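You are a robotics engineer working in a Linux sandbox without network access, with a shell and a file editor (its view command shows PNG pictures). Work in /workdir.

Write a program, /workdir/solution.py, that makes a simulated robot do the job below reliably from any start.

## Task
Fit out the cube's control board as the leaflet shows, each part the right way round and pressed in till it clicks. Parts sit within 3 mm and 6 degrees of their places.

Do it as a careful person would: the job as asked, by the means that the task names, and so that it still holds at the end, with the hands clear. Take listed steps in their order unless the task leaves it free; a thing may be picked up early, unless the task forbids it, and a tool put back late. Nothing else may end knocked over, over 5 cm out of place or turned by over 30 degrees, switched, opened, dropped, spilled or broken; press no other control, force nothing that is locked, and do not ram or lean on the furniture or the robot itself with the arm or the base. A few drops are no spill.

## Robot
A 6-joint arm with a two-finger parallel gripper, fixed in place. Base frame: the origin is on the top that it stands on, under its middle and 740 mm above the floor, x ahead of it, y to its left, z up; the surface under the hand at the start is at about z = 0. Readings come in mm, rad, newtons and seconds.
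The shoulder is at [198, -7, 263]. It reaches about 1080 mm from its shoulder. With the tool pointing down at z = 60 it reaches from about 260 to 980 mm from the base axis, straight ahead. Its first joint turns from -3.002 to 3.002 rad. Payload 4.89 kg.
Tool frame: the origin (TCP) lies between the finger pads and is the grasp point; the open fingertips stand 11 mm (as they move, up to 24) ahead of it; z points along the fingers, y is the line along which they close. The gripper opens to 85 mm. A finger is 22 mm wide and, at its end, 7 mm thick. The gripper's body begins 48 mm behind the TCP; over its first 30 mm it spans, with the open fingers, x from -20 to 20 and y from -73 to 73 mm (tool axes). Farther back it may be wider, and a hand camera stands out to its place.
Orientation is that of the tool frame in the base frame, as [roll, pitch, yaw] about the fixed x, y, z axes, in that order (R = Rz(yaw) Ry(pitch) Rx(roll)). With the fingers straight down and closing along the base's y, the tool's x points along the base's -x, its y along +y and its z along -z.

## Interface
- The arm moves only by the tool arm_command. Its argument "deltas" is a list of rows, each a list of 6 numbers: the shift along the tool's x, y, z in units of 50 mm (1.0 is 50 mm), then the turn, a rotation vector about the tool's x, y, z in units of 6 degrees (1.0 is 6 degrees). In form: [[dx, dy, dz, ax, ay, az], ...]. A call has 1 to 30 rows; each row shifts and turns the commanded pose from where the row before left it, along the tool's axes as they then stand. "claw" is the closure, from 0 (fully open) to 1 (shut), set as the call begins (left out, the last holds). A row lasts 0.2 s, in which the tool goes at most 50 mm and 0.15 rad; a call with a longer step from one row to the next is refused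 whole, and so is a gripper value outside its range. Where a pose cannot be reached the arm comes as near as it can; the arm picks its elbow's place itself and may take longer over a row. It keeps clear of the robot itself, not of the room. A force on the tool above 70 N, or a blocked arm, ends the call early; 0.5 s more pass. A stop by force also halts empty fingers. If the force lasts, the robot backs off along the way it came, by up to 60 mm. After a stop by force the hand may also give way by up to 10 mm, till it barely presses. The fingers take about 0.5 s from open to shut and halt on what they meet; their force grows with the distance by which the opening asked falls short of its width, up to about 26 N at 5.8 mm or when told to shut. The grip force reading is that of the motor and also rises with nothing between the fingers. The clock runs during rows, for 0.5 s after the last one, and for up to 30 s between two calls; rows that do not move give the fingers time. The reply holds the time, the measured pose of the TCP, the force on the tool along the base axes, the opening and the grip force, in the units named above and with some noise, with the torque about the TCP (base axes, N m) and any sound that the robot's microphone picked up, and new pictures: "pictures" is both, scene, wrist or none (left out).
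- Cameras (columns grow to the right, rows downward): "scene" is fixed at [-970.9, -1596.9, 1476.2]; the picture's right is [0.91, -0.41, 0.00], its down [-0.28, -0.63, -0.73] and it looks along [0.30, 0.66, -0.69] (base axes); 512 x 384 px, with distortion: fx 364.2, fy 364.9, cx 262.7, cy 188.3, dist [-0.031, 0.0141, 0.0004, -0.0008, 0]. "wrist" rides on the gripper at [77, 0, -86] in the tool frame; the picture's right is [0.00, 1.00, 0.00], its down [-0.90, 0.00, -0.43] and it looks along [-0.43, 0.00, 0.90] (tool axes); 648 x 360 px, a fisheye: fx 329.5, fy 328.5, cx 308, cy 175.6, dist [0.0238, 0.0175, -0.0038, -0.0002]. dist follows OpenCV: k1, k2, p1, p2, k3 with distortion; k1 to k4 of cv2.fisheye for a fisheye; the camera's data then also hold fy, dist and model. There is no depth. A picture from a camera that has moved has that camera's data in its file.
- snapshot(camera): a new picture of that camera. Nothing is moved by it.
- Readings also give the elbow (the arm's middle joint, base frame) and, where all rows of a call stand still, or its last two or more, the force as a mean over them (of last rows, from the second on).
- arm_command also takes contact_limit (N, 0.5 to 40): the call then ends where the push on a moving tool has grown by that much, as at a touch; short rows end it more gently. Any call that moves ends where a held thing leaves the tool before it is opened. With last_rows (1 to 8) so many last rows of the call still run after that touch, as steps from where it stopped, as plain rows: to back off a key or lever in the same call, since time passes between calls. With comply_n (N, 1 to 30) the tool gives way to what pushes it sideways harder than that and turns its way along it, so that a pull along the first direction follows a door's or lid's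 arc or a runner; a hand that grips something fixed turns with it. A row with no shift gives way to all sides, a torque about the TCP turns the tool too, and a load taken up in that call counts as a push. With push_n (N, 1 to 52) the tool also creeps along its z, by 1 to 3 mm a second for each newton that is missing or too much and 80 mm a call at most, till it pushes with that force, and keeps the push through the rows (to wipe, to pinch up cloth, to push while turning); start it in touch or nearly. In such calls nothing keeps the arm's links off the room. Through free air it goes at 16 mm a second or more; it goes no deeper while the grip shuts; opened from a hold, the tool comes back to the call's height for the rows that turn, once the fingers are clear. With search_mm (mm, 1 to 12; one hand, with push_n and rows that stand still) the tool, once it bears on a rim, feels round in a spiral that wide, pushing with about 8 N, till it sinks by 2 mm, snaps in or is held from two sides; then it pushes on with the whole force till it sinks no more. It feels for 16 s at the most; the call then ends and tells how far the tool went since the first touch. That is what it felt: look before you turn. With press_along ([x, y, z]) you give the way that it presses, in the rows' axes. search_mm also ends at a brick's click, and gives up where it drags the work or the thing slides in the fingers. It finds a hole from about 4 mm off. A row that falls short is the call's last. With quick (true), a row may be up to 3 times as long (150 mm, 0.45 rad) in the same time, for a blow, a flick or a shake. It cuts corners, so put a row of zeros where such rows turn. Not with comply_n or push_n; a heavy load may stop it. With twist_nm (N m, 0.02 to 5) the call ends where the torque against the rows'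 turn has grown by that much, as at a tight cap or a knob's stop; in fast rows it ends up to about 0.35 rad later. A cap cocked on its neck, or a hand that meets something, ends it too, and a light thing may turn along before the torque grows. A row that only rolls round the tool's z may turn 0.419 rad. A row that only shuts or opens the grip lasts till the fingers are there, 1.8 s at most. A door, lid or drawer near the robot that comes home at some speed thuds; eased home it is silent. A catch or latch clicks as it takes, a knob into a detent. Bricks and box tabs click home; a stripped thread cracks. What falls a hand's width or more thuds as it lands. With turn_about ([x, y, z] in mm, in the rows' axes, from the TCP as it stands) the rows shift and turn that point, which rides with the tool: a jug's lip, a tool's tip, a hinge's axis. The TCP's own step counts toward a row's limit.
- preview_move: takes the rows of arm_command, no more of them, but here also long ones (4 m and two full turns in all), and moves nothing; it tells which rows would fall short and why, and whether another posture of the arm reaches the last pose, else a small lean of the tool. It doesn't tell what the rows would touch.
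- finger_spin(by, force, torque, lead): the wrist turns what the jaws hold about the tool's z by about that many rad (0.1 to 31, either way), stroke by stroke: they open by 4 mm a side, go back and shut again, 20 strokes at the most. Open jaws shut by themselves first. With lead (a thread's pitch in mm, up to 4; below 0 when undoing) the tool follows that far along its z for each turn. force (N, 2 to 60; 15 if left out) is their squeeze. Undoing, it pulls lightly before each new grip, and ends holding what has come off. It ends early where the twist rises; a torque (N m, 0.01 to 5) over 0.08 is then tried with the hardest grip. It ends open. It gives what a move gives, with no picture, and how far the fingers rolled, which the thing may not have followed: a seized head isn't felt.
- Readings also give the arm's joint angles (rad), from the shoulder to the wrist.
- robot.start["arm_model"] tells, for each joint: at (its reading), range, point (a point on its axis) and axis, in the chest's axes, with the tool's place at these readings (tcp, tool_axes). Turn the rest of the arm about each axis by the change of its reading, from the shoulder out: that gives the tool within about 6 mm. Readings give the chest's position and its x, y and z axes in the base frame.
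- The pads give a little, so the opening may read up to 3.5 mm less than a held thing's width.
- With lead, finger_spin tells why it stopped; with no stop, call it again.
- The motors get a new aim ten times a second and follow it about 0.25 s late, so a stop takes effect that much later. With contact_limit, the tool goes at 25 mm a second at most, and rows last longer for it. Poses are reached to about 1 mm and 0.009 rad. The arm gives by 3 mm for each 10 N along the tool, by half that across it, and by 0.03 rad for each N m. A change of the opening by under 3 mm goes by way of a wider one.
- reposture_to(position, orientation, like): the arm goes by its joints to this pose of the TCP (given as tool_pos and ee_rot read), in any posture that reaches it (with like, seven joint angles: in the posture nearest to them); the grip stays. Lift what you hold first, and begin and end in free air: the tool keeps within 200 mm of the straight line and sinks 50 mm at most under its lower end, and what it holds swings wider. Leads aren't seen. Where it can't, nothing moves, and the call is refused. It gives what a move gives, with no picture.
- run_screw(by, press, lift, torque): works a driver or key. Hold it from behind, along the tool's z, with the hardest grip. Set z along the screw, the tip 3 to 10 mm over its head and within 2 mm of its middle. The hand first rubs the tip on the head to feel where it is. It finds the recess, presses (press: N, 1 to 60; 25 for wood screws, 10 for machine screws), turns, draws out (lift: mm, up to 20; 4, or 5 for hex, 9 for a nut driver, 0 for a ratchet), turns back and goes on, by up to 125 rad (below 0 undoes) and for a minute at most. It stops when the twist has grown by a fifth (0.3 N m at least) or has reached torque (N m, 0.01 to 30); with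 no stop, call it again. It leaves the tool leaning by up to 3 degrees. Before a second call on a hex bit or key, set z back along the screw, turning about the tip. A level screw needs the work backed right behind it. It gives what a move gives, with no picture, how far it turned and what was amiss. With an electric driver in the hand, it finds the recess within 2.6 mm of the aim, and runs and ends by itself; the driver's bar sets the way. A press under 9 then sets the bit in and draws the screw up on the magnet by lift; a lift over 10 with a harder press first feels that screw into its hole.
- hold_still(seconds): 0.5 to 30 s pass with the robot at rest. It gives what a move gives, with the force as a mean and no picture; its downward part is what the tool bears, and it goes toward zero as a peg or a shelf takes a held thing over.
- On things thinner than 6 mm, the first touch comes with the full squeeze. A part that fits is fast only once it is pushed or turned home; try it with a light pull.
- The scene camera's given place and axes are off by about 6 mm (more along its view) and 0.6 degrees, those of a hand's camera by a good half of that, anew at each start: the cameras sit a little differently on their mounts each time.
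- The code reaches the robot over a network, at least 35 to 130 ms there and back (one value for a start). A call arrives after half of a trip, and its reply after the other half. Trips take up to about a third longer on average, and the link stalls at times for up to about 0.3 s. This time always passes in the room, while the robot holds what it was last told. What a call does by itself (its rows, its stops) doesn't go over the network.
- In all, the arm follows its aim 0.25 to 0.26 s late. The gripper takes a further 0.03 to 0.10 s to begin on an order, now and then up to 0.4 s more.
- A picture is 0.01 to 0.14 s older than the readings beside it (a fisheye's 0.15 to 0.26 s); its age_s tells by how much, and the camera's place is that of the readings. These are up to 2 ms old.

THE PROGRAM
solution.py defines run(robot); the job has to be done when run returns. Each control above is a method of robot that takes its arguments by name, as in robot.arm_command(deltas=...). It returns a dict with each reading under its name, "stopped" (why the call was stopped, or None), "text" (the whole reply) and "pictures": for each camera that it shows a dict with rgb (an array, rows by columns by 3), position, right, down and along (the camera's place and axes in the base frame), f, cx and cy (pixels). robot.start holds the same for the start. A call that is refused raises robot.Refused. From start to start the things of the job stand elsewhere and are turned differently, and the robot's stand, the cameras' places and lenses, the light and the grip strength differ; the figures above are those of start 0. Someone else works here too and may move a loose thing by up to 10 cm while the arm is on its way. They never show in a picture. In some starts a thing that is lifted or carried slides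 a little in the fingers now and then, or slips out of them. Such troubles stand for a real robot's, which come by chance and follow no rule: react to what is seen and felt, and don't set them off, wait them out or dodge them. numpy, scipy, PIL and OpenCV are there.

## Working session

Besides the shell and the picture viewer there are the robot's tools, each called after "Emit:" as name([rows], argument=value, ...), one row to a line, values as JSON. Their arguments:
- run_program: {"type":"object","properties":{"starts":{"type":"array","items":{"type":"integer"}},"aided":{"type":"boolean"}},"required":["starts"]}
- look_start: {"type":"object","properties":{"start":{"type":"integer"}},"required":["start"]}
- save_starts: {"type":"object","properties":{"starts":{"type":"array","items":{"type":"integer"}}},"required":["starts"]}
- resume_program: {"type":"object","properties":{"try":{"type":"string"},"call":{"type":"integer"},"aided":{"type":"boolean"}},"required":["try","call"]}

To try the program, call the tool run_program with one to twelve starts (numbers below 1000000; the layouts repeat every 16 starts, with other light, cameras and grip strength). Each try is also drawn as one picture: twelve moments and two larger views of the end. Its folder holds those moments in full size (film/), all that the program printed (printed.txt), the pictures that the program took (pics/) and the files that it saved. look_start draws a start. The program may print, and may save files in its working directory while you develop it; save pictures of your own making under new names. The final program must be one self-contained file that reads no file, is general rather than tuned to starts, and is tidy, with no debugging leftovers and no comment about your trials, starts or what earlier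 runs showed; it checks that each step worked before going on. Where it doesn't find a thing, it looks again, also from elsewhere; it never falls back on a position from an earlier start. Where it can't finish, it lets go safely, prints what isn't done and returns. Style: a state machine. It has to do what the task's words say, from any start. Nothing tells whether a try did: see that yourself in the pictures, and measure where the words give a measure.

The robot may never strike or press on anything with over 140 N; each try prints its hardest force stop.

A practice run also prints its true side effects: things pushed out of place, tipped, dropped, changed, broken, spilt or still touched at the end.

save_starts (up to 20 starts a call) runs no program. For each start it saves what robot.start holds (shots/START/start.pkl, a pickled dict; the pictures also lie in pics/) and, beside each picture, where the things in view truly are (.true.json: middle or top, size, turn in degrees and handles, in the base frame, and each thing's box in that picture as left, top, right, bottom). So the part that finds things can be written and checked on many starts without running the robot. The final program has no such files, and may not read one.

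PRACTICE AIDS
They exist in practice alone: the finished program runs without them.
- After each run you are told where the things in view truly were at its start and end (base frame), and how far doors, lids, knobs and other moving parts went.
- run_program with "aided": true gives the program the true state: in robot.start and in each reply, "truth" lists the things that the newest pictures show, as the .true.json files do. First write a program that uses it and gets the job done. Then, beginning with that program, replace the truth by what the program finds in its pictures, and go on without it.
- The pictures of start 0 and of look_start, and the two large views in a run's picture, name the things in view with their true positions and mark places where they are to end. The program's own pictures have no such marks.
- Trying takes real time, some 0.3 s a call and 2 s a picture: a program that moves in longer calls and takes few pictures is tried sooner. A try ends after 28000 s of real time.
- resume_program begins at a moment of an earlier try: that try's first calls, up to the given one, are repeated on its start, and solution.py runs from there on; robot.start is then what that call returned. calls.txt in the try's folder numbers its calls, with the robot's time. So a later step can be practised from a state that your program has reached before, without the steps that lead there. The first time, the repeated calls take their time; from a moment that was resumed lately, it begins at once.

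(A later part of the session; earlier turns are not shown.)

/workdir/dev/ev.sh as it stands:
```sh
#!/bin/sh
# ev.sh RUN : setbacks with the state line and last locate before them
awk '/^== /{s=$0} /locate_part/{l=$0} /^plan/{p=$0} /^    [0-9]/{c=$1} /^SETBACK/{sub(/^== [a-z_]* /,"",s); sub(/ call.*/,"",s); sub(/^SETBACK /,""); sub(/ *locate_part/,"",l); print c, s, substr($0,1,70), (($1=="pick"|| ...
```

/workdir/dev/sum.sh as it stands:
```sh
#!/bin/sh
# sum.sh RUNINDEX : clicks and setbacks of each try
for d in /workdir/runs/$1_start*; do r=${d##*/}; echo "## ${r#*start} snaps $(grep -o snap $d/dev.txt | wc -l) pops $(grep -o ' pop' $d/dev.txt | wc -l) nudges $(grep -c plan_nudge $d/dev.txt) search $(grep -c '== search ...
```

Emit:
run_program(starts=[3,1011,1027,3011,10,1006,1007,1008], aided=true)

```text
start 3: the program ran to its end; ended at 1890 s after 503 calls; force stops 0; side effects: none; picture: runs/052_start3/film.png
truly, at the start (base frame, mm): control board middle [270.0, -250.0, 19.0], turned 180.0 degrees; black processor module middle [563.0, -466.0, 7.0], turned 168.0 degrees; green regulator module middle [553.0, -273.0, 11.0], turned 45.0 degrees; purple gyro module middle [216.0, -94.0, 7.0], turned 91.0 degrees; blue radio module middle [667.0, -137.0, 7.0], turned 61.0 degrees; white display module middle [685.0, -348.0, 8.0], turned 139.0 degrees; red driver module middle [518.0, -390.0, 13.0], turned -122.0 degrees; red driver module middle [364.0, -72.0, 13.0], turned -111.0 degrees; red driver module middle [508.0, -143.0, 13.0], turned -172.0 degrees; yellow fuse middle [248.0, -45.0, 2.0], turned -24.0 degrees; yellow fuse middle [307.0, -88.0, 2.0], turned -154.0 degrees; green terminal block middle [328.0, -373.0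, 12.0], turned -104.0 degrees; green terminal block middle [176.0, -29.0, 7.0], turned -141.0 degrees; green terminal block middle [21.0, -259.0, 22.0], turned 114.0 degrees; orange terminal block middle [58.0, -388.0, 7.0], turned 19.0 degrees; teal relay middle [201.0, -376.0, 13.0], turned 107.0 degrees
truly, at the end (base frame, mm): control board middle [300.0, -250.0, 19.0], turned -180.0 degrees; black processor module middle [228.0, -236.0, 24.0], turned 180.0 degrees; green regulator module middle [278.0, -262.0, 28.0], turned 180.0 degrees; purple gyro module middle [278.0, -196.0, 23.0], turned -179.0 degrees; blue radio module middle [179.0, -296.0, 24.0], turned -179.0 degrees; white display module middle [181.0, -202.0, 25.0], turned 180.0 degrees; red driver module middle [330.0, -242.0, 29.0], turned -179.0 degrees; red driver module middle [422.0, -242.0, 29.0], turned 180.0 degrees; red driver module middle [376.0, -242.0, 29.0], turned 180.0 degrees; yellow fuse middle [376.0, -286.0, 27.0], turned -1.0 degrees; yellow fuse middle [422.0, -285.0, 27.0], turned -2.0 degrees; green terminal block middle [376.0, -317.0, 29.0], turned 180.0 degrees; green terminal block middle [422.0, -317.0, 29.0], turned -180.0 degrees; orange terminal block middle [278.0, -317.0, 29.0], turned -180.0 degrees; teal relay middle [228.0, -312.0, 30.0], turned 180.0 degrees; grey knob middle [376.0, -192.0, 35.0], turned -8.0 degrees
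open [] real 2725 calls 504 t 1889.6 cpu 569

start 1011: the program ran to its end; ended at 1790 s after 492 calls; force stops 0; side effects: none; picture: runs/052_start1011/film.png
truly, at the start (base frame, mm): control board middle [270.0, -250.0, 19.0], turned 180.0 degrees; black processor module middle [563.0, -466.0, 7.0], turned 168.0 degrees; green regulator module middle [553.0, -273.0, 11.0], turned 45.0 degrees; purple gyro module middle [216.0, -94.0, 7.0], turned 91.0 degrees; blue radio module middle [667.0, -137.0, 7.0], turned 61.0 degrees; white display module middle [685.0, -348.0, 8.0], turned 139.0 degrees; red driver module middle [518.0, -390.0, 13.0], turned -122.0 degrees; red driver module middle [364.0, -72.0, 13.0], turned -111.0 degrees; red driver module middle [508.0, -143.0, 13.0], turned -172.0 degrees; yellow fuse middle [248.0, -45.0, 2.0], turned -24.0 degrees; yellow fuse middle [307.0, -88.0, 2.0], turned -154.0 degrees; green terminal block middle [328.0, -373.0, 12.0], turned -104.0 degrees; green terminal block middle [176.0, -29.0, 7.0], turned -141.0 degrees; green terminal block middle [21.0, -259.0, 22.0], turned 114.0 degrees; orange terminal block middle [58.0, -388.0, 7.0], turned 19.0 degrees; teal relay middle [201.0, -376.0, 13.0], turned 107.0 degrees
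truly, at the end (base frame, mm): control board middle [300.0, -249.0, 19.0], turned -180.0 degrees; black processor module middle [228.0, -236.0, 24.0], turned -180.0 degrees; green regulator module middle [278.0, -261.0, 28.0], turned -180.0 degrees; purple gyro module middle [278.0, -195.0, 23.0], turned -179.0 degrees; blue radio module middle [180.0, -296.0, 24.0], turned -179.0 degrees; white display module middle [182.0, -202.0, 24.0], turned -180.0 degrees; red driver module middle [376.0, -241.0, 29.0], turned -179.0 degrees; red driver module middle [330.0, -241.0, 29.0], turned -180.0 degrees; red driver module middle [422.0, -241.0, 29.0], turned 180.0 degrees; yellow fuse middle [423.0, -285.0, 27.0], turned 0.0 degrees; yellow fuse middle [331.0, -285.0, 27.0], turned -1.0 degrees; yellow fuse middle [377.0, -285.0, 27.0], turned 0.0 degrees; green terminal block middle [331.0, -316.0, 29.0], turned 180.0 degrees; green terminal block middle [377.0, -316.0, 29.0], turned -180.0 degrees; green terminal block middle [423.0, -316.0, 29.0], turned 179.0 degrees; orange terminal block middle [279.0, -316.0, 29.0], turned -180.0 degrees
open [] real 2549 calls 493 t 1789.6 cpu 466

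start 1027: the program ran to its end; ended at 1882 s after 507 calls; force stops 0; side effects: none; picture: runs/052_start1027/film.png
truly, at the start (base frame, mm): control board middle [270.0, -250.0, 19.0], turned 180.0 degrees; black processor module middle [563.0, -466.0, 7.0], turned 168.0 degrees; green regulator module middle [553.0, -273.0, 11.0], turned 45.0 degrees; purple gyro module middle [216.0, -94.0, 7.0], turned 91.0 degrees; blue radio module middle [667.0, -137.0, 7.0], turned 61.0 degrees; white display module middle [685.0, -348.0, 8.0], turned 139.0 degrees; red driver module middle [518.0, -390.0, 13.0], turned -122.0 degrees; red driver module middle [364.0, -72.0, 13.0], turned -111.0 degrees; red driver module middle [508.0, -143.0, 13.0], turned -172.0 degrees; yellow fuse middle [248.0, -45.0, 2.0], turned -24.0 degrees; yellow fuse middle [307.0, -88.0, 2.0], turned -154.0 degrees; green terminal block middle [328.0, -373.0, 12.0], turned -104.0 degrees; green terminal block middle [176.0, -29.0, 7.0], turned -141.0 degrees; orange terminal block middle [58.0, -388.0, 7.0], turned 19.0 degrees; teal relay middle [201.0, -376.0, 13.0], turned 107.0 degrees; leaflet middle [253.0, -509.0, 133.0], turned -179.0 degrees
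truly, at the end (base frame, mm): control board middle [300.0, -249.0, 19.0], turned 180.0 degrees; black processor module middle [228.0, -235.0, 24.0], turned 180.0 degrees; green regulator module middle [278.0, -261.0, 28.0], turned 180.0 degrees; purple gyro module middle [278.0, -195.0, 23.0], turned 180.0 degrees; blue radio module middle [179.0, -295.0, 24.0], turned 180.0 degrees; white display module middle [182.0, -201.0, 24.0], turned -180.0 degrees; red driver module middle [376.0, -241.0, 29.0], turned -180.0 degrees; red driver module middle [422.0, -241.0, 29.0], turned 179.0 degrees; red driver module middle [330.0, -241.0, 29.0], turned 180.0 degrees; yellow fuse middle [422.0, -285.0, 27.0], turned 1.0 degrees; yellow fuse middle [376.0, -285.0, 27.0], turned -179.0 degrees; yellow fuse middle [330.0, -285.0, 27.0], turned -179.0 degrees; green terminal block middle [422.0, -316.0, 29.0], turned 180.0 degrees; green terminal block middle [330.0, -316.0, 29.0], turned 180.0 degrees; green terminal block middle [376.0, -316.0, 29.0], turned 180.0 degrees; orange terminal block middle [278.0, -316.0, 29.0], turned 180.0 degrees
open [] real 2721 calls 508 t 1881.9 cpu 522

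start 3011: the program ran to its end; ended at 2241 s after 543 calls; force stops 1, the hardest at 70 N; side effects: none; picture: runs/052_start3011/film.png
truly, at the start (base frame, mm): control board middle [270.0, -250.0, 19.0], turned 180.0 degrees; black processor module middle [563.0, -466.0, 7.0], turned 168.0 degrees; green regulator module middle [553.0, -273.0, 11.0], turned 45.0 degrees; purple gyro module middle [216.0, -94.0, 7.0], turned 91.0 degrees; blue radio module middle [667.0, -137.0, 7.0], turned 61.0 degrees; white display module middle [685.0, -348.0, 8.0], turned 139.0 degrees; red driver module middle [518.0, -390.0, 13.0], turned -122.0 degrees; red driver module middle [364.0, -72.0, 13.0], turned -111.0 degrees; red driver module middle [508.0, -143.0, 13.0], turned -172.0 degrees; yellow fuse middle [248.0, -45.0, 2.0], turned -24.0 degrees; yellow fuse middle [307.0, -88.0, 2.0], turned -154.0 degrees; yellow fuse middle [-142.0, -190.0, 2.0], turned 140.0 degrees; green terminal block middle [328.0, -373.0, 12.0], turned -104.0 degrees; green terminal block middle [176.0, -29.0, 7.0], turned -141.0 degrees; green terminal block middle [21.0, -259.0, 22.0], turned 114.0 degrees; orange terminal block middle [58.0, -388.0, 7.0], turned 19.0 degrees
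truly, at the end (base frame, mm): control board middle [320.0, -263.0, 19.0], turned -180.0 degrees; black processor module middle [248.0, -249.0, 24.0], turned -180.0 degrees; green regulator module middle [298.0, -275.0, 28.0], turned -180.0 degrees; purple gyro module middle [298.0, -209.0, 23.0], turned -180.0 degrees; blue radio module middle [199.0, -309.0, 24.0], turned -180.0 degrees; white display module middle [201.0, -215.0, 24.0], turned -180.0 degrees; red driver module middle [442.0, -254.0, 29.0], turned -180.0 degrees; red driver module middle [396.0, -254.0, 29.0], turned -180.0 degrees; red driver module middle [350.0, -255.0, 29.0], turned -180.0 degrees; yellow fuse middle [396.0, -298.0, 27.0], turned -2.0 degrees; yellow fuse middle [442.0, -298.0, 27.0], turned 0.0 degrees; green terminal block middle [397.0, -329.0, 29.0], turned -180.0 degrees; green terminal block middle [443.0, -329.0, 29.0], turned 180.0 degrees; green terminal block middle [351.0, -330.0, 29.0], turned -180.0 degrees; orange terminal block middle [299.0, -330.0, 29.0], turned -180.0 degrees; teal relay middle [249.0, -325.0, 29.0], turned -180.0 degrees
open [] real 3256 calls 544 t 2241.4 cpu 870

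start 10: the program ran to its end; ended at 2019 s after 424 calls; force stops 0; side effects: none; picture: runs/052_start10/film.png
truly, at the start (base frame, mm): control board middle [330.0, -394.0, 19.0], turned -88.0 degrees; black processor module middle [231.0, -152.0, 7.0], turned -86.0 degrees; green regulator module middle [384.0, -164.0, 11.0], turned -124.0 degrees; blue radio module middle [430.0, 69.0, 7.0], turned -60.0 degrees; white display module middle [399.0, -94.0, 8.0], turned 118.0 degrees; red driver module middle [368.0, 3.0, 13.0], turned -165.0 degrees; red driver module middle [339.0, 63.0, 13.0], turned 8.0 degrees; red driver module middle [94.0, -407.0, 13.0], turned 42.0 degrees; yellow fuse middle [409.0, -777.0, 2.0], turned -106.0 degrees; yellow fuse middle [395.0, -584.0, 2.0], turned -55.0 degrees; green terminal block middle [73.0, -684.0, 12.0], turned -52.0 degrees; green terminal block middle [94.0, -741.0, 7.0], turned 52.0 degrees; green terminal block middle [182.0, -611.0, 7.0], turned 74.0 degrees; teal relay middle [294.0, -803.0, 13.0], turned 59.0 degrees; grey knob middle [373.0, -641.0, 8.0], turned 22.0 degrees
truly, at the end (base frame, mm): control board middle [330.0, -394.0, 19.0], turned -88.0 degrees; black processor module middle [319.0, -467.0, 24.0], turned -88.0 degrees; green regulator module middle [343.0, -416.0, 28.0], turned -88.0 degrees; purple gyro module middle [277.0, -418.0, 23.0], turned -88.0 degrees; blue radio module middle [381.0, -514.0, 24.0], turned -88.0 degrees; white display module middle [286.0, -515.0, 24.0], turned -88.0 degrees; red driver module middle [320.0, -319.0, 29.0], turned -88.0 degrees; red driver module middle [318.0, -273.0, 29.0], turned -88.0 degrees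; red driver module middle [322.0, -296.0, 37.0], turned 92.0 degrees; green terminal block middle [94.0, -741.0, 7.0], turned 52.0 degrees; green terminal block middle [182.0, -611.0, 7.0], turned 74.0 degrees; teal relay middle [294.0, -803.0, 13.0], turned 59.0 degrees; connector holder middle [265.0, -647.0, 9.0], turned -90.0 degrees
                                            ^^^^^^^^^^^^^^^^^^^^^^^^^^^^^^^
KeyboardInterrupt: time

open [7, 8, 9, 10, 11, 12, 13, 14, 15, 16, 17, 18] real 2689 calls 425 t 2019.0 cpu 627

start 1006: the program ran to its end; ended at 1196 s after 381 calls; force stops 0; side effects: none; picture: runs/052_start1006/film.png
truly, at the start (base frame, mm): control board middle [300.0, -480.0, 19.0], turned -90.0 degrees; black processor module middle [225.0, -194.0, 7.0], turned -100.0 degrees; green regulator module middle [147.0, -504.0, 11.0], turned 7.0 degrees; purple gyro module middle [167.0, -332.0, 7.0], turned 31.0 degrees; blue radio module middle [501.0, -122.0, 7.0], turned -61.0 degrees; white display module middle [260.0, -29.0, 8.0], turned -156.0 degrees; red driver module middle [320.0, -202.0, 13.0], turned -25.0 degrees; red driver module middle [520.0, -178.0, 13.0], turned 76.0 degrees; red driver module middle [394.0, -272.0, 13.0], turned 97.0 degrees; yellow fuse middle [141.0, -413.0, 2.0], turned 149.0 degrees; yellow fuse middle [391.0, -827.0, 2.0], turned 0.0 degrees; yellow fuse middle [143.0, -666.0, 2.0], turned -135.0 degrees; green terminal block middle [376.0, -687.0, 12.0], turned 24.0 degrees; green terminal block middle [377.0, -886.0, 7.0], turned -42.0 degrees; green terminal block middle [225.0, -844.0, 7.0], turned 85.0 degrees; orange terminal block middle [466.0, -880.0, 7.0], turned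 54.0 degrees
truly, at the end (base frame, mm): control board middle [300.0, -480.0, 19.0], turned -90.0 degrees; black processor module middle [286.0, -552.0, 24.0], turned -90.0 degrees; green regulator module middle [312.0, -502.0, 28.0], turned -90.0 degrees; purple gyro module middle [246.0, -502.0, 23.0], turned -90.0 degrees; blue radio module middle [346.0, -601.0, 24.0], turned -90.0 degrees; white display module middle [252.0, -599.0, 24.0], turned -90.0 degrees; red driver module middle [292.0, -404.0, 29.0], turned -89.0 degrees; red driver module middle [292.0, -450.0, 29.0], turned -90.0 degrees; red driver module middle [292.0, -358.0, 29.0], turned -90.0 degrees; yellow fuse middle [336.0, -450.0, 27.0], turned 88.0 degrees; green terminal block middle [367.0, -450.0, 29.0], turned -90.0 degrees; green terminal block middle [367.0, -404.0, 29.0], turned -90.0 degrees; orange terminal block middle [367.0, -502.0, 29.0], turned -90.0 degrees; teal relay middle [362.0, -552.0, 29.0], turned -90.0 degrees; grey knob middle [242.0, -358.0, 35.0], turned -6.0 degrees; grey knob middle [242.0, -450.0, 35.0], turned 28.0 degrees
open [] real 1709 calls 382 t 1196.2 cpu 199

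start 1007: the program ran to its end; ended at 2566 s after 623 calls; force stops 0; side effects: none; picture: runs/052_start1007/film.png
truly, at the start (base frame, mm): control board middle [250.0, -430.0, 19.0], turned -90.0 degrees; black processor module middle [84.0, -240.0, 7.0], turned 158.0 degrees; green regulator module middle [175.0, -173.0, 11.0], turned -102.0 degrees; purple gyro module middle [312.0, 13.0, 7.0], turned 61.0 degrees; blue radio module middle [372.0, -218.0, 7.0], turned 15.0 degrees; white display module middle [318.0, -111.0, 8.0], turned -94.0 degrees; red driver module middle [460.0, -144.0, 13.0], turned 48.0 degrees; red driver module middle [374.0, -340.0, 13.0], turned 16.0 degrees; red driver module middle [447.0, -74.0, 13.0], turned -16.0 degrees; yellow fuse middle [84.0, -454.0, 2.0], turned 90.0 degrees; yellow fuse middle [101.0, -592.0, 2.0], turned 159.0 degrees; green terminal block middle [363.0, -659.0, 12.0], turned -147.0 degrees; green terminal block middle [475.0, -744.0, 7.0], turned 146.0 degrees; green terminal block middle [30.0, -474.0, 7.0], turned 141.0 degrees; orange terminal block middle [230.0, -697.0, 23.0], turned 7.0 degrees; teal relay middle [383.0, -594.0, 13.0], turned 88.0 degrees
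truly, at the end (base frame, mm): control board middle [249.0, -429.0, 19.0], turned -90.0 degrees; black processor module middle [236.0, -502.0, 24.0], turned -89.0 degrees; green regulator module middle [261.0, -451.0, 28.0], turned -89.0 degrees; purple gyro module middle [-105.0, -475.0, 7.0], turned -29.0 degrees; blue radio module middle [296.0, -550.0, 24.0], turned -89.0 degrees; white display module middle [202.0, -549.0, 24.0], turned -90.0 degrees; red driver module middle [240.0, -354.0, 29.0], turned -90.0 degrees; red driver module middle [240.0, -308.0, 29.0], turned -90.0 degrees; red driver module middle [241.0, -400.0, 29.0], turned -89.0 degrees; yellow fuse middle [285.0, -399.0, 27.0], turned 93.0 degrees; yellow fuse middle [284.0, -353.0, 27.0], turned 90.0 degrees; green terminal block middle [316.0, -399.0, 29.0], turned -90.0 degrees; orange terminal block middle [46.0, -468.0, 7.0], turned 61.0 degrees; teal relay middle [312.0, -501.0, 30.0], turned -89.0 degrees; grey knob middle [51.0, -580.0, 8.0], turned -70.0 degrees; grey knob middle [374.0, -503.0, 8.0], turned 13.0 degrees
                                            ^^^^^^^^^^^^^^^^^^^^^^^^^^^^^^^
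KeyboardInterrupt: time

open [1, 15, 16, 17, 18] real 3455 calls 624 t 2565.6 cpu 907

start 1008: the program ran to its end; ended at 1180 s after 355 calls; force stops 0; side effects: none; picture: runs/052_start1008/film.png
truly, at the start (base frame, mm): control board middle [300.0, -480.0, 19.0], turned -90.0 degrees; black processor module middle [224.0, -192.0, 7.0], turned 36.0 degrees; green regulator module middle [34.0, -428.0, 11.0], turned 64.0 degrees; purple gyro module middle [378.0, -272.0, 7.0], turned 97.0 degrees; blue radio module middle [328.0, -128.0, 7.0], turned -108.0 degrees; white display module middle [426.0, -91.0, 8.0], turned 124.0 degrees; red driver module middle [392.0, -195.0, 13.0], turned -21.0 degrees; red driver module middle [147.0, -234.0, 13.0], turned -48.0 degrees; red driver module middle [284.0, -265.0, 13.0], turned -58.0 degrees; yellow fuse middle [376.0, -700.0, 2.0], turned 127.0 degrees; yellow fuse middle [427.0, -414.0, 2.0], turned -37.0 degrees; yellow fuse middle [197.0, -713.0, 12.0], turned 106.0 degrees; green terminal block middle [80.0, -764.0, 12.0], turned 114.0 degrees; green terminal block middle [159.0, -713.0, 12.0], turned 11.0 degrees; green terminal block middle [444.0, -923.0, 7.0], turned -48.0 degrees; orange terminal block middle [184.0, -451.0, 7.0], turned 129.0 degrees
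truly, at the end (base frame, mm): control board middle [299.0, -479.0, 19.0], turned -90.0 degrees; black processor module middle [285.0, -551.0, 24.0], turned -90.0 degrees; green regulator module middle [312.0, -501.0, 28.0], turned -90.0 degrees; purple gyro module middle [246.0, -501.0, 23.0], turned -89.0 degrees; blue radio module middle [346.0, -600.0, 24.0], turned -90.0 degrees; white display module middle [252.0, -599.0, 24.0], turned -90.0 degrees; red driver module middle [291.0, -403.0, 29.0], turned -90.0 degrees; red driver module middle [291.0, -449.0, 29.0], turned -90.0 degrees; red driver module middle [291.0, -357.0, 29.0], turned -90.0 degrees; yellow fuse middle [335.0, -450.0, 27.0], turned -90.0 degrees; green terminal block middle [366.0, -403.0, 29.0], turned -90.0 degrees; green terminal block middle [366.0, -449.0, 29.0], turned -90.0 degrees; orange terminal block middle [366.0, -501.0, 29.0], turned -90.0 degrees; teal relay middle [361.0, -551.0, 29.0], turned -90.0 degrees; grey knob middle [241.0, -449.0, 35.0], turned -102.0 degrees; grey knob middle [241.0, -403.0, 35.0], turned -96.0 degrees
open [] real 1733 calls 356 t 1180.2 cpu 200
```

```bash
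cd /workdir; sh dev/sum.sh 052 | cut -c1-220 | head -40; grep -n SETBACK runs/052_start1007/dev.txt | cut -c1-200 | head -40; wc -l src/*.py
```

```text
## 10 snaps 7 pops 0 nudges 0 search 64 setdown 4 inspect 0
23 0 processor pick the fingers did not close on the part  [230.6 -151.7 7.1] -86.0 tilt 0 q 0.68 2
50 0 processor carry STRESS drop 
84 1 gyro carry STRESS drop 
112 2 regulator carry STRESS drop 
153 3 display carry STRESS drop 
180 4 radio carry STRESS drop 
211 5 driver carry STRESS drop 
254 6 driver carry STRESS drop 
300 7 driver carry STRESS drop 
310 7 driver look the driver is not where it was seen  [322.0 -295.3 37.7] 93.3 tilt 104 q 0.03 2
342 7 driver search no driver is to be seen 
347 7 driver look the driver is not where it was seen  [321.8 -295.5 37.7] 96.2 tilt 104 q 0.08 2
## 1006 snaps 19 pops 0 nudges 0 search 1 setdown 6 inspect 1
336 16 knob carry DROP
## 1007 snaps 14 pops 0 nudges 15 search 13 setdown 11 inspect 0
50 1 gyro carry DROP
119 1 gyro look the gyro is not where it was seen  [-62.3 -510.9 9.8] -47.2 tilt 48 q -0.92 1
301 8 fuse release the fuse does not stand in its socket 
314 8 fuse look the fuse is not where it was seen  [312.6 -281.1 9.2] 173.0 tilt 89 q -0.6 1
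341 8 fuse carry DROP
353 8 fuse set_down DROP
409 9 fuse pick the fingers did not close on the part  [-31.8 -528.4 9.2] -150.0 tilt 89 q 0.37 4
415 9 fuse look the fuse is not where it was seen  [-31.7 -527.3 9.0] -131.5 tilt 88 q 0.04 2
444 10 fuse pick the fingers did not close on the part  [83.6 -453.9 2.1] 90.3 tilt 86 q 0.72 2
446 10 fuse look the fuse is not where it was seen  [99.5 -435.8 9.2] 103.2 tilt 89 q -0.94 1
585 15 orange block lift the part has left the fingers 
586 15 orange block recover DROP
## 1008 snaps 20 pops 1 nudges 0 search 10 setdown 3 inspect 1
## 1011 snaps 19 pops 0 nudges 4 search 6 setdown 7 inspect 1
78 3 display pick the fingers did not close on the part  [685.6 -348.0 7.5] 139.5 tilt 0 q 0.63 2
81 3 display look the display is not where it was seen  [384.9 -484.0 -12.5] 96.7 tilt 102 q -0.12 2
231 9 fuse look the fuse is not where it was seen  [-168.9 -122.0 9.2] 145.8 tilt 89 q -0.83 1
## 1027 snaps 19 pops 0 nudges 5 search 6 setdown 9 inspect 1
59 3 display make_room the arm fell short of a pose 
74 3 display lift DROP
192 8 fuse release the fuse does not stand in its socket 
209 9 fuse set_down DROP
298 9 fuse carry DROP
## 3 snaps 21 pops 2 nudges 6 search 3 setdown 7 inspect 1
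93:SETBACK carry stopped in row 14: the held thing left the tool; the commanded pose is now the measured one
228:SETBACK look the gyro is not where it was seen
582:SETBACK release the fuse does not stand in its socket
615:SETBACK look the fuse is not where it was seen
672:SETBACK carry stopped in row 11: the held thing left the tool; the commanded pose is now the measured one
699:SETBACK set_down stopped in row 16: the held thing left the tool; the commanded pose is now the measured one
805:SETBACK pick the fingers did not close on the part
820:SETBACK look the fuse is not where it was seen
885:SETBACK pick the fingers did not close on the part
894:SETBACK look the fuse is not where it was seen
1172:SETBACK lift the part has left the fingers
1176:SETBACK recover stopped in row 2: the held thing left the tool; the commanded pose is now the measured one
   138 src/10_geometry.py
   121 src/20_things.py
    44 src/25_colours.py
   133 src/30_body.py
   210 src/40_camera.py
   572 src/50_finding.py
   211 src/60_room.py
   323 src/70_grasps.py
    74 src/80_arm.py
   532 src/90_job.py
  2358 total
```

```bash
cd /workdir; cat src/90_job.py
```

```text
# ----------------------------------------------------------------------------- the state machine

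STIFFNESS = 2.7  # N for each mm that the arm gives
PATIENCE, LAST_PATIENCE = 16, 22  # the setbacks after which a place is put off, and given up


class Job:
    """Each state is a method that does one step, checks it and returns the next state."""

    def __init__(self, robot):
        self.arm, self.scene = Arm(robot), Scene()
        self.random = np.random.default_rng(0)
        self.overviews, self.close_ups, self.leads, self.trail, self.last_route = [], [], [], [], []
        self.setbacks, self.patience, self.tight = Counter(), PATIENCE, TIGHT
        self.cells = self.unseen = self.place = self.part = self.plan = self.held = None
        self.to_socket, self.inspections, self.doubted = False, 0, []
        self.leeway = 38.  # how far the board may still be slid
        self.stage = self.orient  # the state to go on with after a setback

    def run(self):
        state = self.stage
        while state:
            try:
                state = state()
            except Exception as setback:  # also a refused call or a picture that can't be fitted: the hand is made safe first
                print(f'{state.__name__}: {setback}')
                self.setbacks[self.place] += 1
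                state = self.recover if self.setbacks[self.place] < self.patience + 5 else self.finish

    # ---- moves that several states use

    def room(self):
        return Room(self.scene, self.arm.joints, self.part, self.tight)

    def hand(self, opening=None):
        """The outline of the hand, at its widest on the way to this opening, and of what it holds."""
        outline = hand_outline(min(round(max(self.arm.opening, opening or 0)), 85))
        return outline if self.held is None else np.vstack([outline, apply(self.held, self.part.kind.points)])

    def travel(self, find_route, opening=None, look=False):
        """Takes a route through free air, and sets the fingers on the way; where it is cramped, they are narrow meanwhile."""
        arm, route = self.arm, find_route(self.room(), self.hand(opening), False)
        if cramped := route is None:
            if opening is not None and opening < arm.opening - 3:
                arm.move([], opening=opening)
            route = find_route(self.room(), self.hand(), True)
        if route is None and self.last_route and self.held is None:  # the empty hand goes back the way it came
            reached = np.argmin([length((tool - arm.tool)[:3, 3]) + angle_between(tool, arm.tool) for tool in self.last_route])
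            way_back, self.last_route = self.last_route[:max(reached, 1)][::-1], []
            arm.move(way_back)
            route = find_route(self.room(), self.hand(), True)
        if route is None:
            raise NoWay('there is no free way')
        self.last_route = [arm.tool] + route
        if cramped:
            arm.move(route)
        arm.move([] if cramped else route, opening=opening, look=look)

    def view(self, tools, costs):
        """Takes a picture from the best of these poses."""
        self.travel(lambda room, hand, cramped: room.route_to_best(tools, costs, hand, cramped), 85 if self.held is None else None, True)
        return self.arm.picture

    def view_of(self, point, radius, distance, earlier=()):
        return self.view(*self.room().close_views(point, radius, distance, earlier))

    def approach(self, access, opening=None, look=True):
        """Goes through free air to where an access begins."""
        goal = joints_for(shifted(*access.way[0]) @ access.tool, access.flip)
        self.travel(lambda room, hand, cramped: room.route(goal, hand, cramped, self.held is not None), opening, look)
        if self.arm.joints[4] * access.flip < 0:
            raise Setback('the wrist is bent the wrong way')

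    def descend(self, access, tool, height):
        """Follows an access, ready to stop at a touch, till this high above the tool pose."""
        for shift in [*access.way[1:-2], height * UP]:
            self.trail.append(self.arm.tool)
            if self.arm.move([shifted(*shift) @ tool], step=5, limit=6):
                raise Touch('the hand met something on its way down')

    def withdraw(self, look=False):
        """Goes straight up, and back into free air the way that the hand came."""
        trail, self.trail = self.trail[::-1], []
        rise = (trail[0] - self.arm.tool)[2, 3] if trail else self.room().floor - apply(self.arm.tool, self.hand())[:, 2].min()
        if trail or look or rise > 3:
            self.arm.move([shifted(z=max(rise, 0)) @ self.arm.tool] + trail, step=20, look=look)

    def lose_part(self, point):
        """Forgets where the part was, and marks the table round the point where it was last as worth a look."""
        self.scene.loose = [part for part in self.scene.loose if part is not self.part]
        self.held, self.leads, self.close_ups = None, [point * (1, 1, 0) + 15 * UP] * 3, []
        self.unseen = np.maximum(self.unseen, 4 * np.exp(-(length(self.cells[:, :2] - point[:2]) / 150) ** 2))

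    def leave_part(self):
        """Notes the part as lying loose about where the hand has left it."""
        self.part.doubt, self.part.area, self.close_ups = 3, np.inf, []
        self.scene.loose = [part for part in self.scene.loose if part is not self.part] + [self.part]

    def again(self, state, cost=.5):
        """The state, unless the place has had too many tries."""
        self.setbacks[self.place] += cost
        return state if self.setbacks[self.place] < self.patience else self.choose

    def overview(self):
        """Takes a picture of as much of the unseen table as can be had; None if there is nothing left to see."""
        def share_seen(picture):
            return scene.in_sight(picture, self.cells) * np.clip((680 - length(self.cells - picture.eye)) / 200, 0, .9)

        scene, arm, tools = self.scene, self.arm, []
        for cell in self.random.choice(self.cells, 1200, p=self.unseen / self.unseen.sum()):
            slant = twisted((0, 0, 0), (*self.random.normal(0, .35, 2), 0)) @ turned('z', self.random.uniform(0, 360))
            tools.append(shifted(*cell) @ slant @ POINTING_DOWN @ turned('y', 18) @ shifted(*-CAMERA[:3, 3]))
            tools[-1][:3, 3] += self.random.uniform(250, 520) * slant[:3, 2]
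        room, tools = self.room(), np.array(tools)
        free = np.min([room.pose_costs(tools, flip, 85, -8) for flip in FLIPS], 0) < 4
        tools = tools[free & (apply_each(tools, hand_outline(85))[..., 2].min(1) > room.floor)][:120]
        sights = (Picture(arm.picture.data, arm.lens, arm.balance, tool, posture_for(tool), 85) for tool in tools)
        gains = np.array([self.unseen @ share_seen(sight) for sight in sights])
        if gains.max(initial=0) < 1.5:
            return None
        picture = self.view(tools, 15 * (1 - gains / gains.max()))
        self.unseen *= 1 - share_seen(picture)
        return picture

    def take_in(self, picture, lost=None):
        if self.scene.holder is not None:
            follow_holder(self.scene, picture)
        recheck_parts(self.scene, picture, self.part)
        spot_parts(self.scene, picture, lost)

    def follow_board(self):
        """Brings the board's pose up to date from the latest picture or, if it has been moved, from a wider view."""
        def in_hand():
            return self.part if self.held is None else Part(self.part.kind, self.arm.tool @ self.held)

        scene, views = self.scene, []
        board = track_board(scene, self.arm.picture, scene.board, in_hand())
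        while board is None and len(views) < 3:
            views.append(self.view_of(scene.board[:3, 3], 100, 260, views))
            board = track_board(scene, views[-1], find_board(views[-1])[0], in_hand(), rough=True)
        if board is None:
            raise Setback('the board is not to be seen')
        before, scene.board = scene.board, board
        if length((board - before)[:3, 3]) > 4:
            scene.loose = [part for part in scene.loose if part is self.part or not scene.on_board(part.middle, 5)]

    # ---- the states

    def orient(self):
        """Finds the table, and with it the wall, in the fixed camera's picture."""
        robot, scene = self.arm.robot, self.scene
        reply = robot.snapshot(camera='scene') if self.setbacks else robot.start
        scene.table = find_table(reply['pictures']['scene'])
        if scene.table is None:
            raise Setback('the table is not to be seen')
        cells = square(scene.table[:3, 3], 720, 20, 8).reshape(-1, 3)
        self.cells = cells[scene.on_table(cells, 20) & (STAND.gaps(cells) > 40)]
        self.unseen, self.stage = np.where(scene.on_table(self.cells, 90), 1, .3), self.survey
        return self.stage

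    def survey(self):
        """Looks over the table from high up till the board and the leaflet are known."""
        self.withdraw()
        scene, picture = self.scene, self.overview()
        if picture is None or len(self.overviews) > 20:
            self.unseen[:] = 1
            raise Setback('the board or the leaflet is not to be seen')
        if not self.overviews:
            self.arm.balance[:] = colour_balance(picture, self.cells)
        self.overviews.append((picture, *find_board(picture)))
        pictures, boards, scores = zip(*self.overviews)
        if self.unseen.mean() > .16 and len(pictures) < 6 or max(scores) < .5:
            return self.survey
        scene.table, scene.board = fit_table(scene, pictures), boards[np.argmax(scores)]
        scene.leaflet = find_leaflet(scene, pictures)
        self.stage = self.survey if scene.leaflet is None else self.calibrate
        return self.stage

    def calibrate(self):
        """Looks at the board from four sides to learn how the camera sits."""
        scene, self.close_ups = self.scene, []
        for x, y in ((-50, 10), (50, -10), (-50, -10), (50, 10)):
            self.close_ups.append(self.view_of(apply(scene.board, (x, y, BOARD_TOP)), 60, 185, self.close_ups))
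        board = calibrate_lens(scene, self.close_ups)
        if board is None:
            scene.board = find_board(self.close_ups[-1])[0]
            raise Setback('the views of the board do not agree')
        scene.board, self.stage = board, self.take_stock
        return self.stage

    def take_stock(self):
        """Notes exactly where the leaflet, the holder and the loose parts are."""
        scene, overviews, pictures = self.scene, [picture for picture, _, _ in self.overviews], self.close_ups
        leaflet, scene.holder = find_leaflet(scene, overviews + pictures), find_holder(scene, overviews)
        if leaflet is not None:
            scene.leaflet = leaflet
        if scene.holder is not None:
            with contextlib.suppress(NoWay):
                pictures.append(self.view_of(scene.holder[:3, 3], 50, 250))
                scene.holder = fit_holder(scene.holder, pictures[-1])
        for picture in overviews + pictures:
            self.take_in(picture)
        self.stage = self.choose
        return self.stage

    def choose(self):
        """Takes the next place of the leaflet's order, and a part for it."""
        def drawback(part):
            return (30 * self.setbacks[part] + 200 * max(.45 - part.quality, 0)
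                    - scene.room_round(part) - 90 * scene.on_board(part.middle))

        scene, self.part = self.scene, None
        self.place = next((place for place in PLACES if place not in scene.filled and self.setbacks[place] < self.patience), None)
        if self.place is None:
            last_round, self.patience = self.patience == LAST_PATIENCE, LAST_PATIENCE
            return self.inspect if last_round else self.choose
        parts = [part for part in scene.loose if part.kind is self.place.kind]
        if self.leads or not parts:
            return self.search
        self.part, self.close_ups = min(parts, key=drawback), []
        return self.make_room

    def make_room(self):
        """Slides the board a little if the socket lies too near the robot's stand or the leaflet."""
        arm, scene, before = self.arm, self.scene, self.scene.board
        access, push = plan_board_slide(Room(scene, arm.joints, tight=self.tight), self.place, self.leeway)
        if access is NO_ACCESS:
            return self.look
        self.approach(access, 0)
        self.follow_board()
        if length((scene.board - before)[:3, 3]) < 4 and length((arm.tool - access.tool)[:3, 3] - access.way[0]) < 5:
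            self.descend(access, access.tool, 0)
            arm.move([shifted(*push) @ access.tool], step=2, limit=30)
            slid = max(self.leeway - length((arm.tool - access.tool)[:3, 3] - push), 0)
            scene.board, self.leeway = shifted(*slid * unit(push)) @ scene.board, self.leeway - slid
            arm.move([access.tool], step=8)
            self.withdraw()
            self.view_of(scene.board[:3, 3], 100, 230)
            self.follow_board()
        return self.again(self.make_room, 2)

    def search(self):
        """Looks for a part of the wanted kind: first where one was lost, then wherever the table is least known."""
        kind, known = self.place.kind, list(self.scene.loose)
        if self.leads:
            lead = self.leads.pop()
            picture = self.view_of(lead, 50, 240, self.close_ups)
            self.close_ups.append(picture)
            if self.scene.on_board(lead, 20):
                self.follow_board()
        else:
            picture = self.overview()
        if picture is None or self.unseen.mean() < .01 and not self.leads:
            self.unseen[:], self.leads = 1, [apply(self.scene.board, (x, 0, BOARD_TOP)) for x in (-70, 70, -70, 70)]
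            self.scene.false_leads.clear()
            self.setbacks[self.place] += 3
        if picture is None:
            raise Setback(f'no {kind.name} is to be seen')
        self.take_in(picture, kind)
        if any(part.kind is kind and all(length(part.middle - other.middle) > 8 for other in known) for part in self.scene.loose):
            self.leads = []
        return self.choose

    def look(self):
        """Sees from close by how the part lies; from three sides, unless it lies free on the table and all went well so far."""
        scene, part = self.scene, self.part
        self.close_ups.append(self.view_of(part.middle, part.kind.shape.radius, 175, self.close_ups))
        if scene.on_board(part.middle, 20):
            self.follow_board()
        wanted = 3 if not self.locate() else 2 if self.setbacks[part] else 1
        if len(self.close_ups) < wanted:
            return self.look
        place = scene.socket_holding(part)
        if place and not part.jammed:
            self.place = place
            scene.loose.remove(part)
            return self.press
        return self.make_plan

    def locate(self):
        """Fits the part to its close-ups and tells whether it lies free; one that isn't there is forgotten."""
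        scene, part, self.close_ups = self.scene, self.part, self.close_ups[-4:]
        found, picture = locate_part(scene, part, self.close_ups), self.close_ups[-1]
        if found.quality > min(.05 * len(self.close_ups), .15) - .02 and not scene.is_fitted(found):
            part.pose, part.doubt, part.quality, part.area = found.pose, found.doubt, max(found.quality, part.quality), found.area
        elif found.quality > -.2 and len(self.close_ups) == 1:
            return False
        elif part.quality < .3:
            scene.loose.remove(part)
            scene.false_leads.append(part.middle)
            self.part = None
        else:
            self.lose_part(part.middle)
        self.take_in(picture)
        if part not in scene.loose:
            raise Setback(f'the {part.kind.name} is not where it was seen')
        return scene.lies_free(found, part)

    def make_plan(self):
        self.plan, self.to_socket = plan_transfer(self.room(), self.part, self.place)
        return self.nudge if self.plan is NO_PLAN or self.setbacks[self.part] % 4 == 3 else self.pick

    def nudge(self):
        """Pushes a part that can't be grasped to where the fingers have room."""
        arm, part = self.arm, self.part
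        access, push = plan_nudge(self.room(), part, self.random)
        if access is NO_ACCESS:
            self.setbacks[self.place] += 2
            raise Setback(f'the {part.kind.name} cannot be reached where it lies')
        self.setbacks[part] = 0
        self.approach(access, 0, look=False)
        self.descend(access, access.tool, 0)
        if thin := apply(part.pose, part.kind.points)[:, 2].max() < THIN:  # the fingertips graze the table, or they would ride over it
            arm.move([shifted(z=-8) @ access.tool], step=.6, limit=2)
        arm.move([shifted(*push + thin * UP * (arm.tool - access.tool)[2, 3]) @ access.tool], step=2, limit=8 if thin else 5)
        part.pose = pushed(part, access.tool, (arm.tool - access.tool)[:3, 3])
        self.leave_part()
        arm.move([access.tool], step=8)
        self.withdraw()
        return self.again(self.look, 1)

    def pick(self):
        arm, part, grasp, access = self.arm, self.part, self.plan.grasp, self.plan.pick
        self.approach(access, access.opening)
        planned = part.pose
        if not still_there(self.scene, part, arm.picture, 4):
            self.close_ups = []
            return self.again(self.look)
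        self.close_ups.append(arm.picture)
        self.locate()
        if not same_pose(part.kind, part.pose, planned, 2, 5):
            return self.again(self.make_plan)
        tool = part.pose @ inverse(planned) @ access.tool
        self.descend(access, tool, 4)
        if grasp.height or not part.kind.on_table(part.pose):
            arm.move([tool], step=1.2, limit=3)
        else:
            arm.move([shifted(z=-2) @ tool], step=.6, limit=2)
            arm.shift(UP * (max(arm.force[2], 0) / STIFFNESS + max(1.2 - lean_of(tool) / 35, .4)))  # the tips advance as they close
        if abs(arm.tool - tool)[2, 3] > 2:
            raise Setback('the fingers did not get down beside the part')
        arm.move([], opening=0)
        if not -3.5 < arm.opening - grasp.width < (1.8 if self.to_socket else 7):
            raise Setback('the fingers did not close on the part')
        self.scene.loose.remove(part)
        self.held, part.jammed, arm.latched = between_pads(part.kind, inverse(arm.tool) @ part.pose), False, False
        return self.lever if part.wedged else self.lift

    def lever(self):
        """Tips a part slowly out of the pocket that it is wedged in, while the table keeps the holder level."""
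        tipped = self.plan.drop.tool @ self.held
        self.arm.move([part_way(self.part.pose, tipped, share) @ inverse(self.held) for share in np.linspace(0, 1, 140)], limit=20)
        self.part.pose, self.to_socket = self.arm.tool @ self.held, True
        self.trail = [shifted(*shift) @ self.arm.tool for shift in self.plan.drop.way[:-1]]
        return self.lift

    def lift(self):
        """Lifts the part, and feels that it came along and that the holder didn't."""
        arm, part, trail = self.arm, self.part, self.trail
        self.withdraw()
        self.check_hold()
        levered, part.wedged = part.wedged, self.scene.beside(self.scene.holder, HOLDER, part.middle) < 0 and arm.weigh() > .7
        if not part.wedged:
            return self.carry if self.to_socket and not levered else self.set_down
        self.trail = trail
        arm.move(trail + [part.pose @ inverse(self.held)], step=3, limit=12)
        self.let_go(self.plan.pick.opening)
        self.leave_part()
        self.withdraw()
        return self.again(self.look, 1)

    def check_hold(self):
        if self.arm.opening < self.plan.grasp.width - 3.5:
            raise Setback('the part has left the fingers')

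    def grasp_now(self):
        return self.plan.grasp._replace(tool=inverse(self.held))

    def carry(self):
        """Brings the part over its socket, and sees whether the board and the part are still where they were."""
        scene, kind, steady = self.scene, self.part.kind, False
        for _ in range(4):
            planned = scene.seated_pose(self.place)
            self.approach(self.plan.drop)
            self.check_hold()
            picture, slide = self.arm.picture, slide_in_hand(kind, self.held, self.arm.picture)
            self.held = self.held @ shifted(z=-slide)
            if slide > 5:
                raise Setback('the part has slid too far in the fingers')
            if not steady:
                self.follow_board()
            steady = same_pose(kind, planned, scene.seated_pose(self.place), 4, 3)
            if steady and picture is self.arm.picture:
                return self.insert
            self.plan = self.plan._replace(drop=socket_site(self.room(), self.place).access(self.plan.grasp, self.plan.drop.flip))
            if self.plan.drop is NO_ACCESS:
                break
        raise Setback('the socket cannot be reached with the part held like this')

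    def insert(self):
        """Feels for the socket's mouth with light strokes, each where it is likeliest to be, and pushes the part in."""
        arm, kind, access = self.arm, self.part.kind, self.plan.drop
        rim = shifted(z=kind.travel) @ self.scene.seated_pose(self.place)
        at_rim = min((rim @ turn @ inverse(self.held) for turn in kind.turns), key=lambda tool: angle_between(tool, access.tool))
        self.descend(access, at_rim, 4)
        offsets, force = square((0, 0), 2.5, .25, 0).reshape(-1, 3), 12 if kind.stiff else 8
        belief, fits = (1 + length(offsets) ** 2) ** -2, np.exp(-(cdist(offsets, offsets) / .7) ** 2)
        for stroke in range(8):
            aim = shifted(*offsets[(fits @ belief).argmax()]) @ at_rim
            arm.move([shifted(z=1.5) @ aim, shifted(z=1 - kind.travel - force / STIFFNESS) @ aim], step=1, limit=force)
            depth = (at_rim - arm.tool)[2, 3]
            if arm.latched and kind.stiff:  # a module clicks a little before it is right down
                arm.shift(-UP * 9, step=1, limit=16)
            if arm.latched or depth > max(3.5 - .6 * stroke, 1.7):
                return self.release
            belief *= 1 - .9 * np.exp(-(length((offsets - (arm.tool - at_rim)[:3, 3])[:, :2]) / .7) ** 2)
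            arm.shift(UP * (max(depth, 0) + 1.5 + arm.force[2] / STIFFNESS))
        raise Setback(f'the {kind.name} does not enter its socket')

    def let_go(self, opening):
        """Takes the load off the fingers and opens them."""
        arm = self.arm
        if arm.force[2] > 4:
            arm.shift(UP * (arm.force[2] - 2.5) / STIFFNESS)
        self.part.pose, self.held = arm.tool @ self.held, None
        arm.move([], opening=opening)

    def release(self):
        self.let_go(self.plan.drop.opening)
        self.withdraw(look=not self.arm.latched)
        if not self.arm.latched and not stands_in_socket(self.scene, self.place, self.arm.picture):
            raise Setback(f'the {self.part.kind.name} does not stand in its socket')
        return self.tick_off if self.arm.latched else self.press

    def set_down(self):
        """Lays the part on the table, where it can be grasped anew."""
        arm, part, access = self.arm, self.part, self.plan.drop
        if self.to_socket:
            access = plan_set_down(self.room(), part.kind, self.grasp_now())
        if access is NO_ACCESS:
            raise Setback('there is no spot to lay the part on')
        self.to_socket = True
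        self.approach(access, look=False)
        with contextlib.suppress(Touch):  # a part that has slid in the fingers reaches the table early
            self.descend(access, access.tool, 8)
            arm.move([shifted(z=-5) @ access.tool], step=.6, limit=2)
        self.let_go(access.opening)
        self.leave_part()
        self.withdraw()
        return self.again(self.look)

    def press(self):
        """Feels that the part is in its socket, and presses it home with the shut fingertips, no harder than it takes."""
        arm, kind, access = self.arm, self.place.kind, plan_press(self.room(), self.place)
        if access is NO_ACCESS:
            raise Setback('there is no room to press the part home')
        self.approach(access, 0, look=False)
        self.part.jammed, arm.latched = True, False
        self.descend(access, access.tool, kind.travel + 1)
        for force in (4, 36, 40, 40) if kind.stiff else (3, 12, 20, 30):
            arm.move([shifted(z=-force / STIFFNESS - 2) @ access.tool], step=1.2, limit=force)
            height = (arm.tool - access.tool)[2, 3]
            if arm.latched or not -2.5 < height < kind.travel - .5:
                break
        self.withdraw()
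        if not arm.latched and not -2.5 < height < .7:
            raise Setback(f'the {kind.name} does not click home')
        return self.tick_off

    def tick_off(self):
        self.scene.filled.add(self.place)
        self.tight = TIGHT
        print(f'The {self.place.kind.name} is in.')
        return self.choose

    def recover(self):
        """Gets the hand empty and into free air, and keeps track of the part."""
        arm, scene = self.arm, self.scene
        self.setbacks[self.part] += self.part is not None
        if arm.fell_short:
            self.tight = min(self.tight + 4, 2 * TIGHT)
        if self.held is not None:
            arm.move([])
            if arm.latched:
                return self.release
            if arm.opening < 3:
                self.lose_part((arm.tool @ self.held)[:3, 3])
        elif arm.shut and arm.opening > 3:
            arm.move([], opening=arm.opening + 6)
        elif self.part and self.part not in scene.loose and not self.leads:
            self.leave_part()
        self.withdraw()
        return self.stage if self.held is None else self.set_down

    def inspect(self):
        """Looks over the board once more; a part that may have come loose is pressed again."""
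        scene, pictures = self.scene, []
        self.inspections += 1
        if self.inspections == 1:
            for x in (-60, 60, -60, 60):
                pictures.append(self.view_of(apply(scene.board, (x, 0, BOARD_TOP)), 70, 230, pictures))
                self.follow_board()
            for place in scene.filled:
                corners = apply(scene.seated_pose(place), place.kind.shape.corners)
                verdicts = [stands_in_socket(scene, place, picture) for picture in pictures if picture.shows(corners).all()]
                if verdicts and not any(verdicts) or self.arm.clicks < len(scene.filled):
                    self.doubted.append(place)
        if not self.doubted:
            return self.finish
        self.place = self.doubted.pop()
        self.part = Part(self.place.kind, scene.seated_pose(self.place))
        scene.filled.remove(self.place)
        return self.press

    def finish(self):
        """Lets go of whatever is still held, lifts the hand clear and tells what isn't done."""
        arm = self.arm
        try:
            if self.held is not None:
                arm.shift(-UP * (apply(arm.tool, self.hand())[:, 2].min() + 3), step=3, limit=3)
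                self.let_go(arm.opening + 8)
            self.withdraw()
        except (Setback, arm.robot.Refused) as setback:
            print(f'finish: {setback}')
        left = [place.kind.name for place in PLACES if place not in self.scene.filled]
        print('Not fitted: ' + ', '.join(left) if left else 'The board is fitted out.')


def run(robot):
    Job(robot).run()
```

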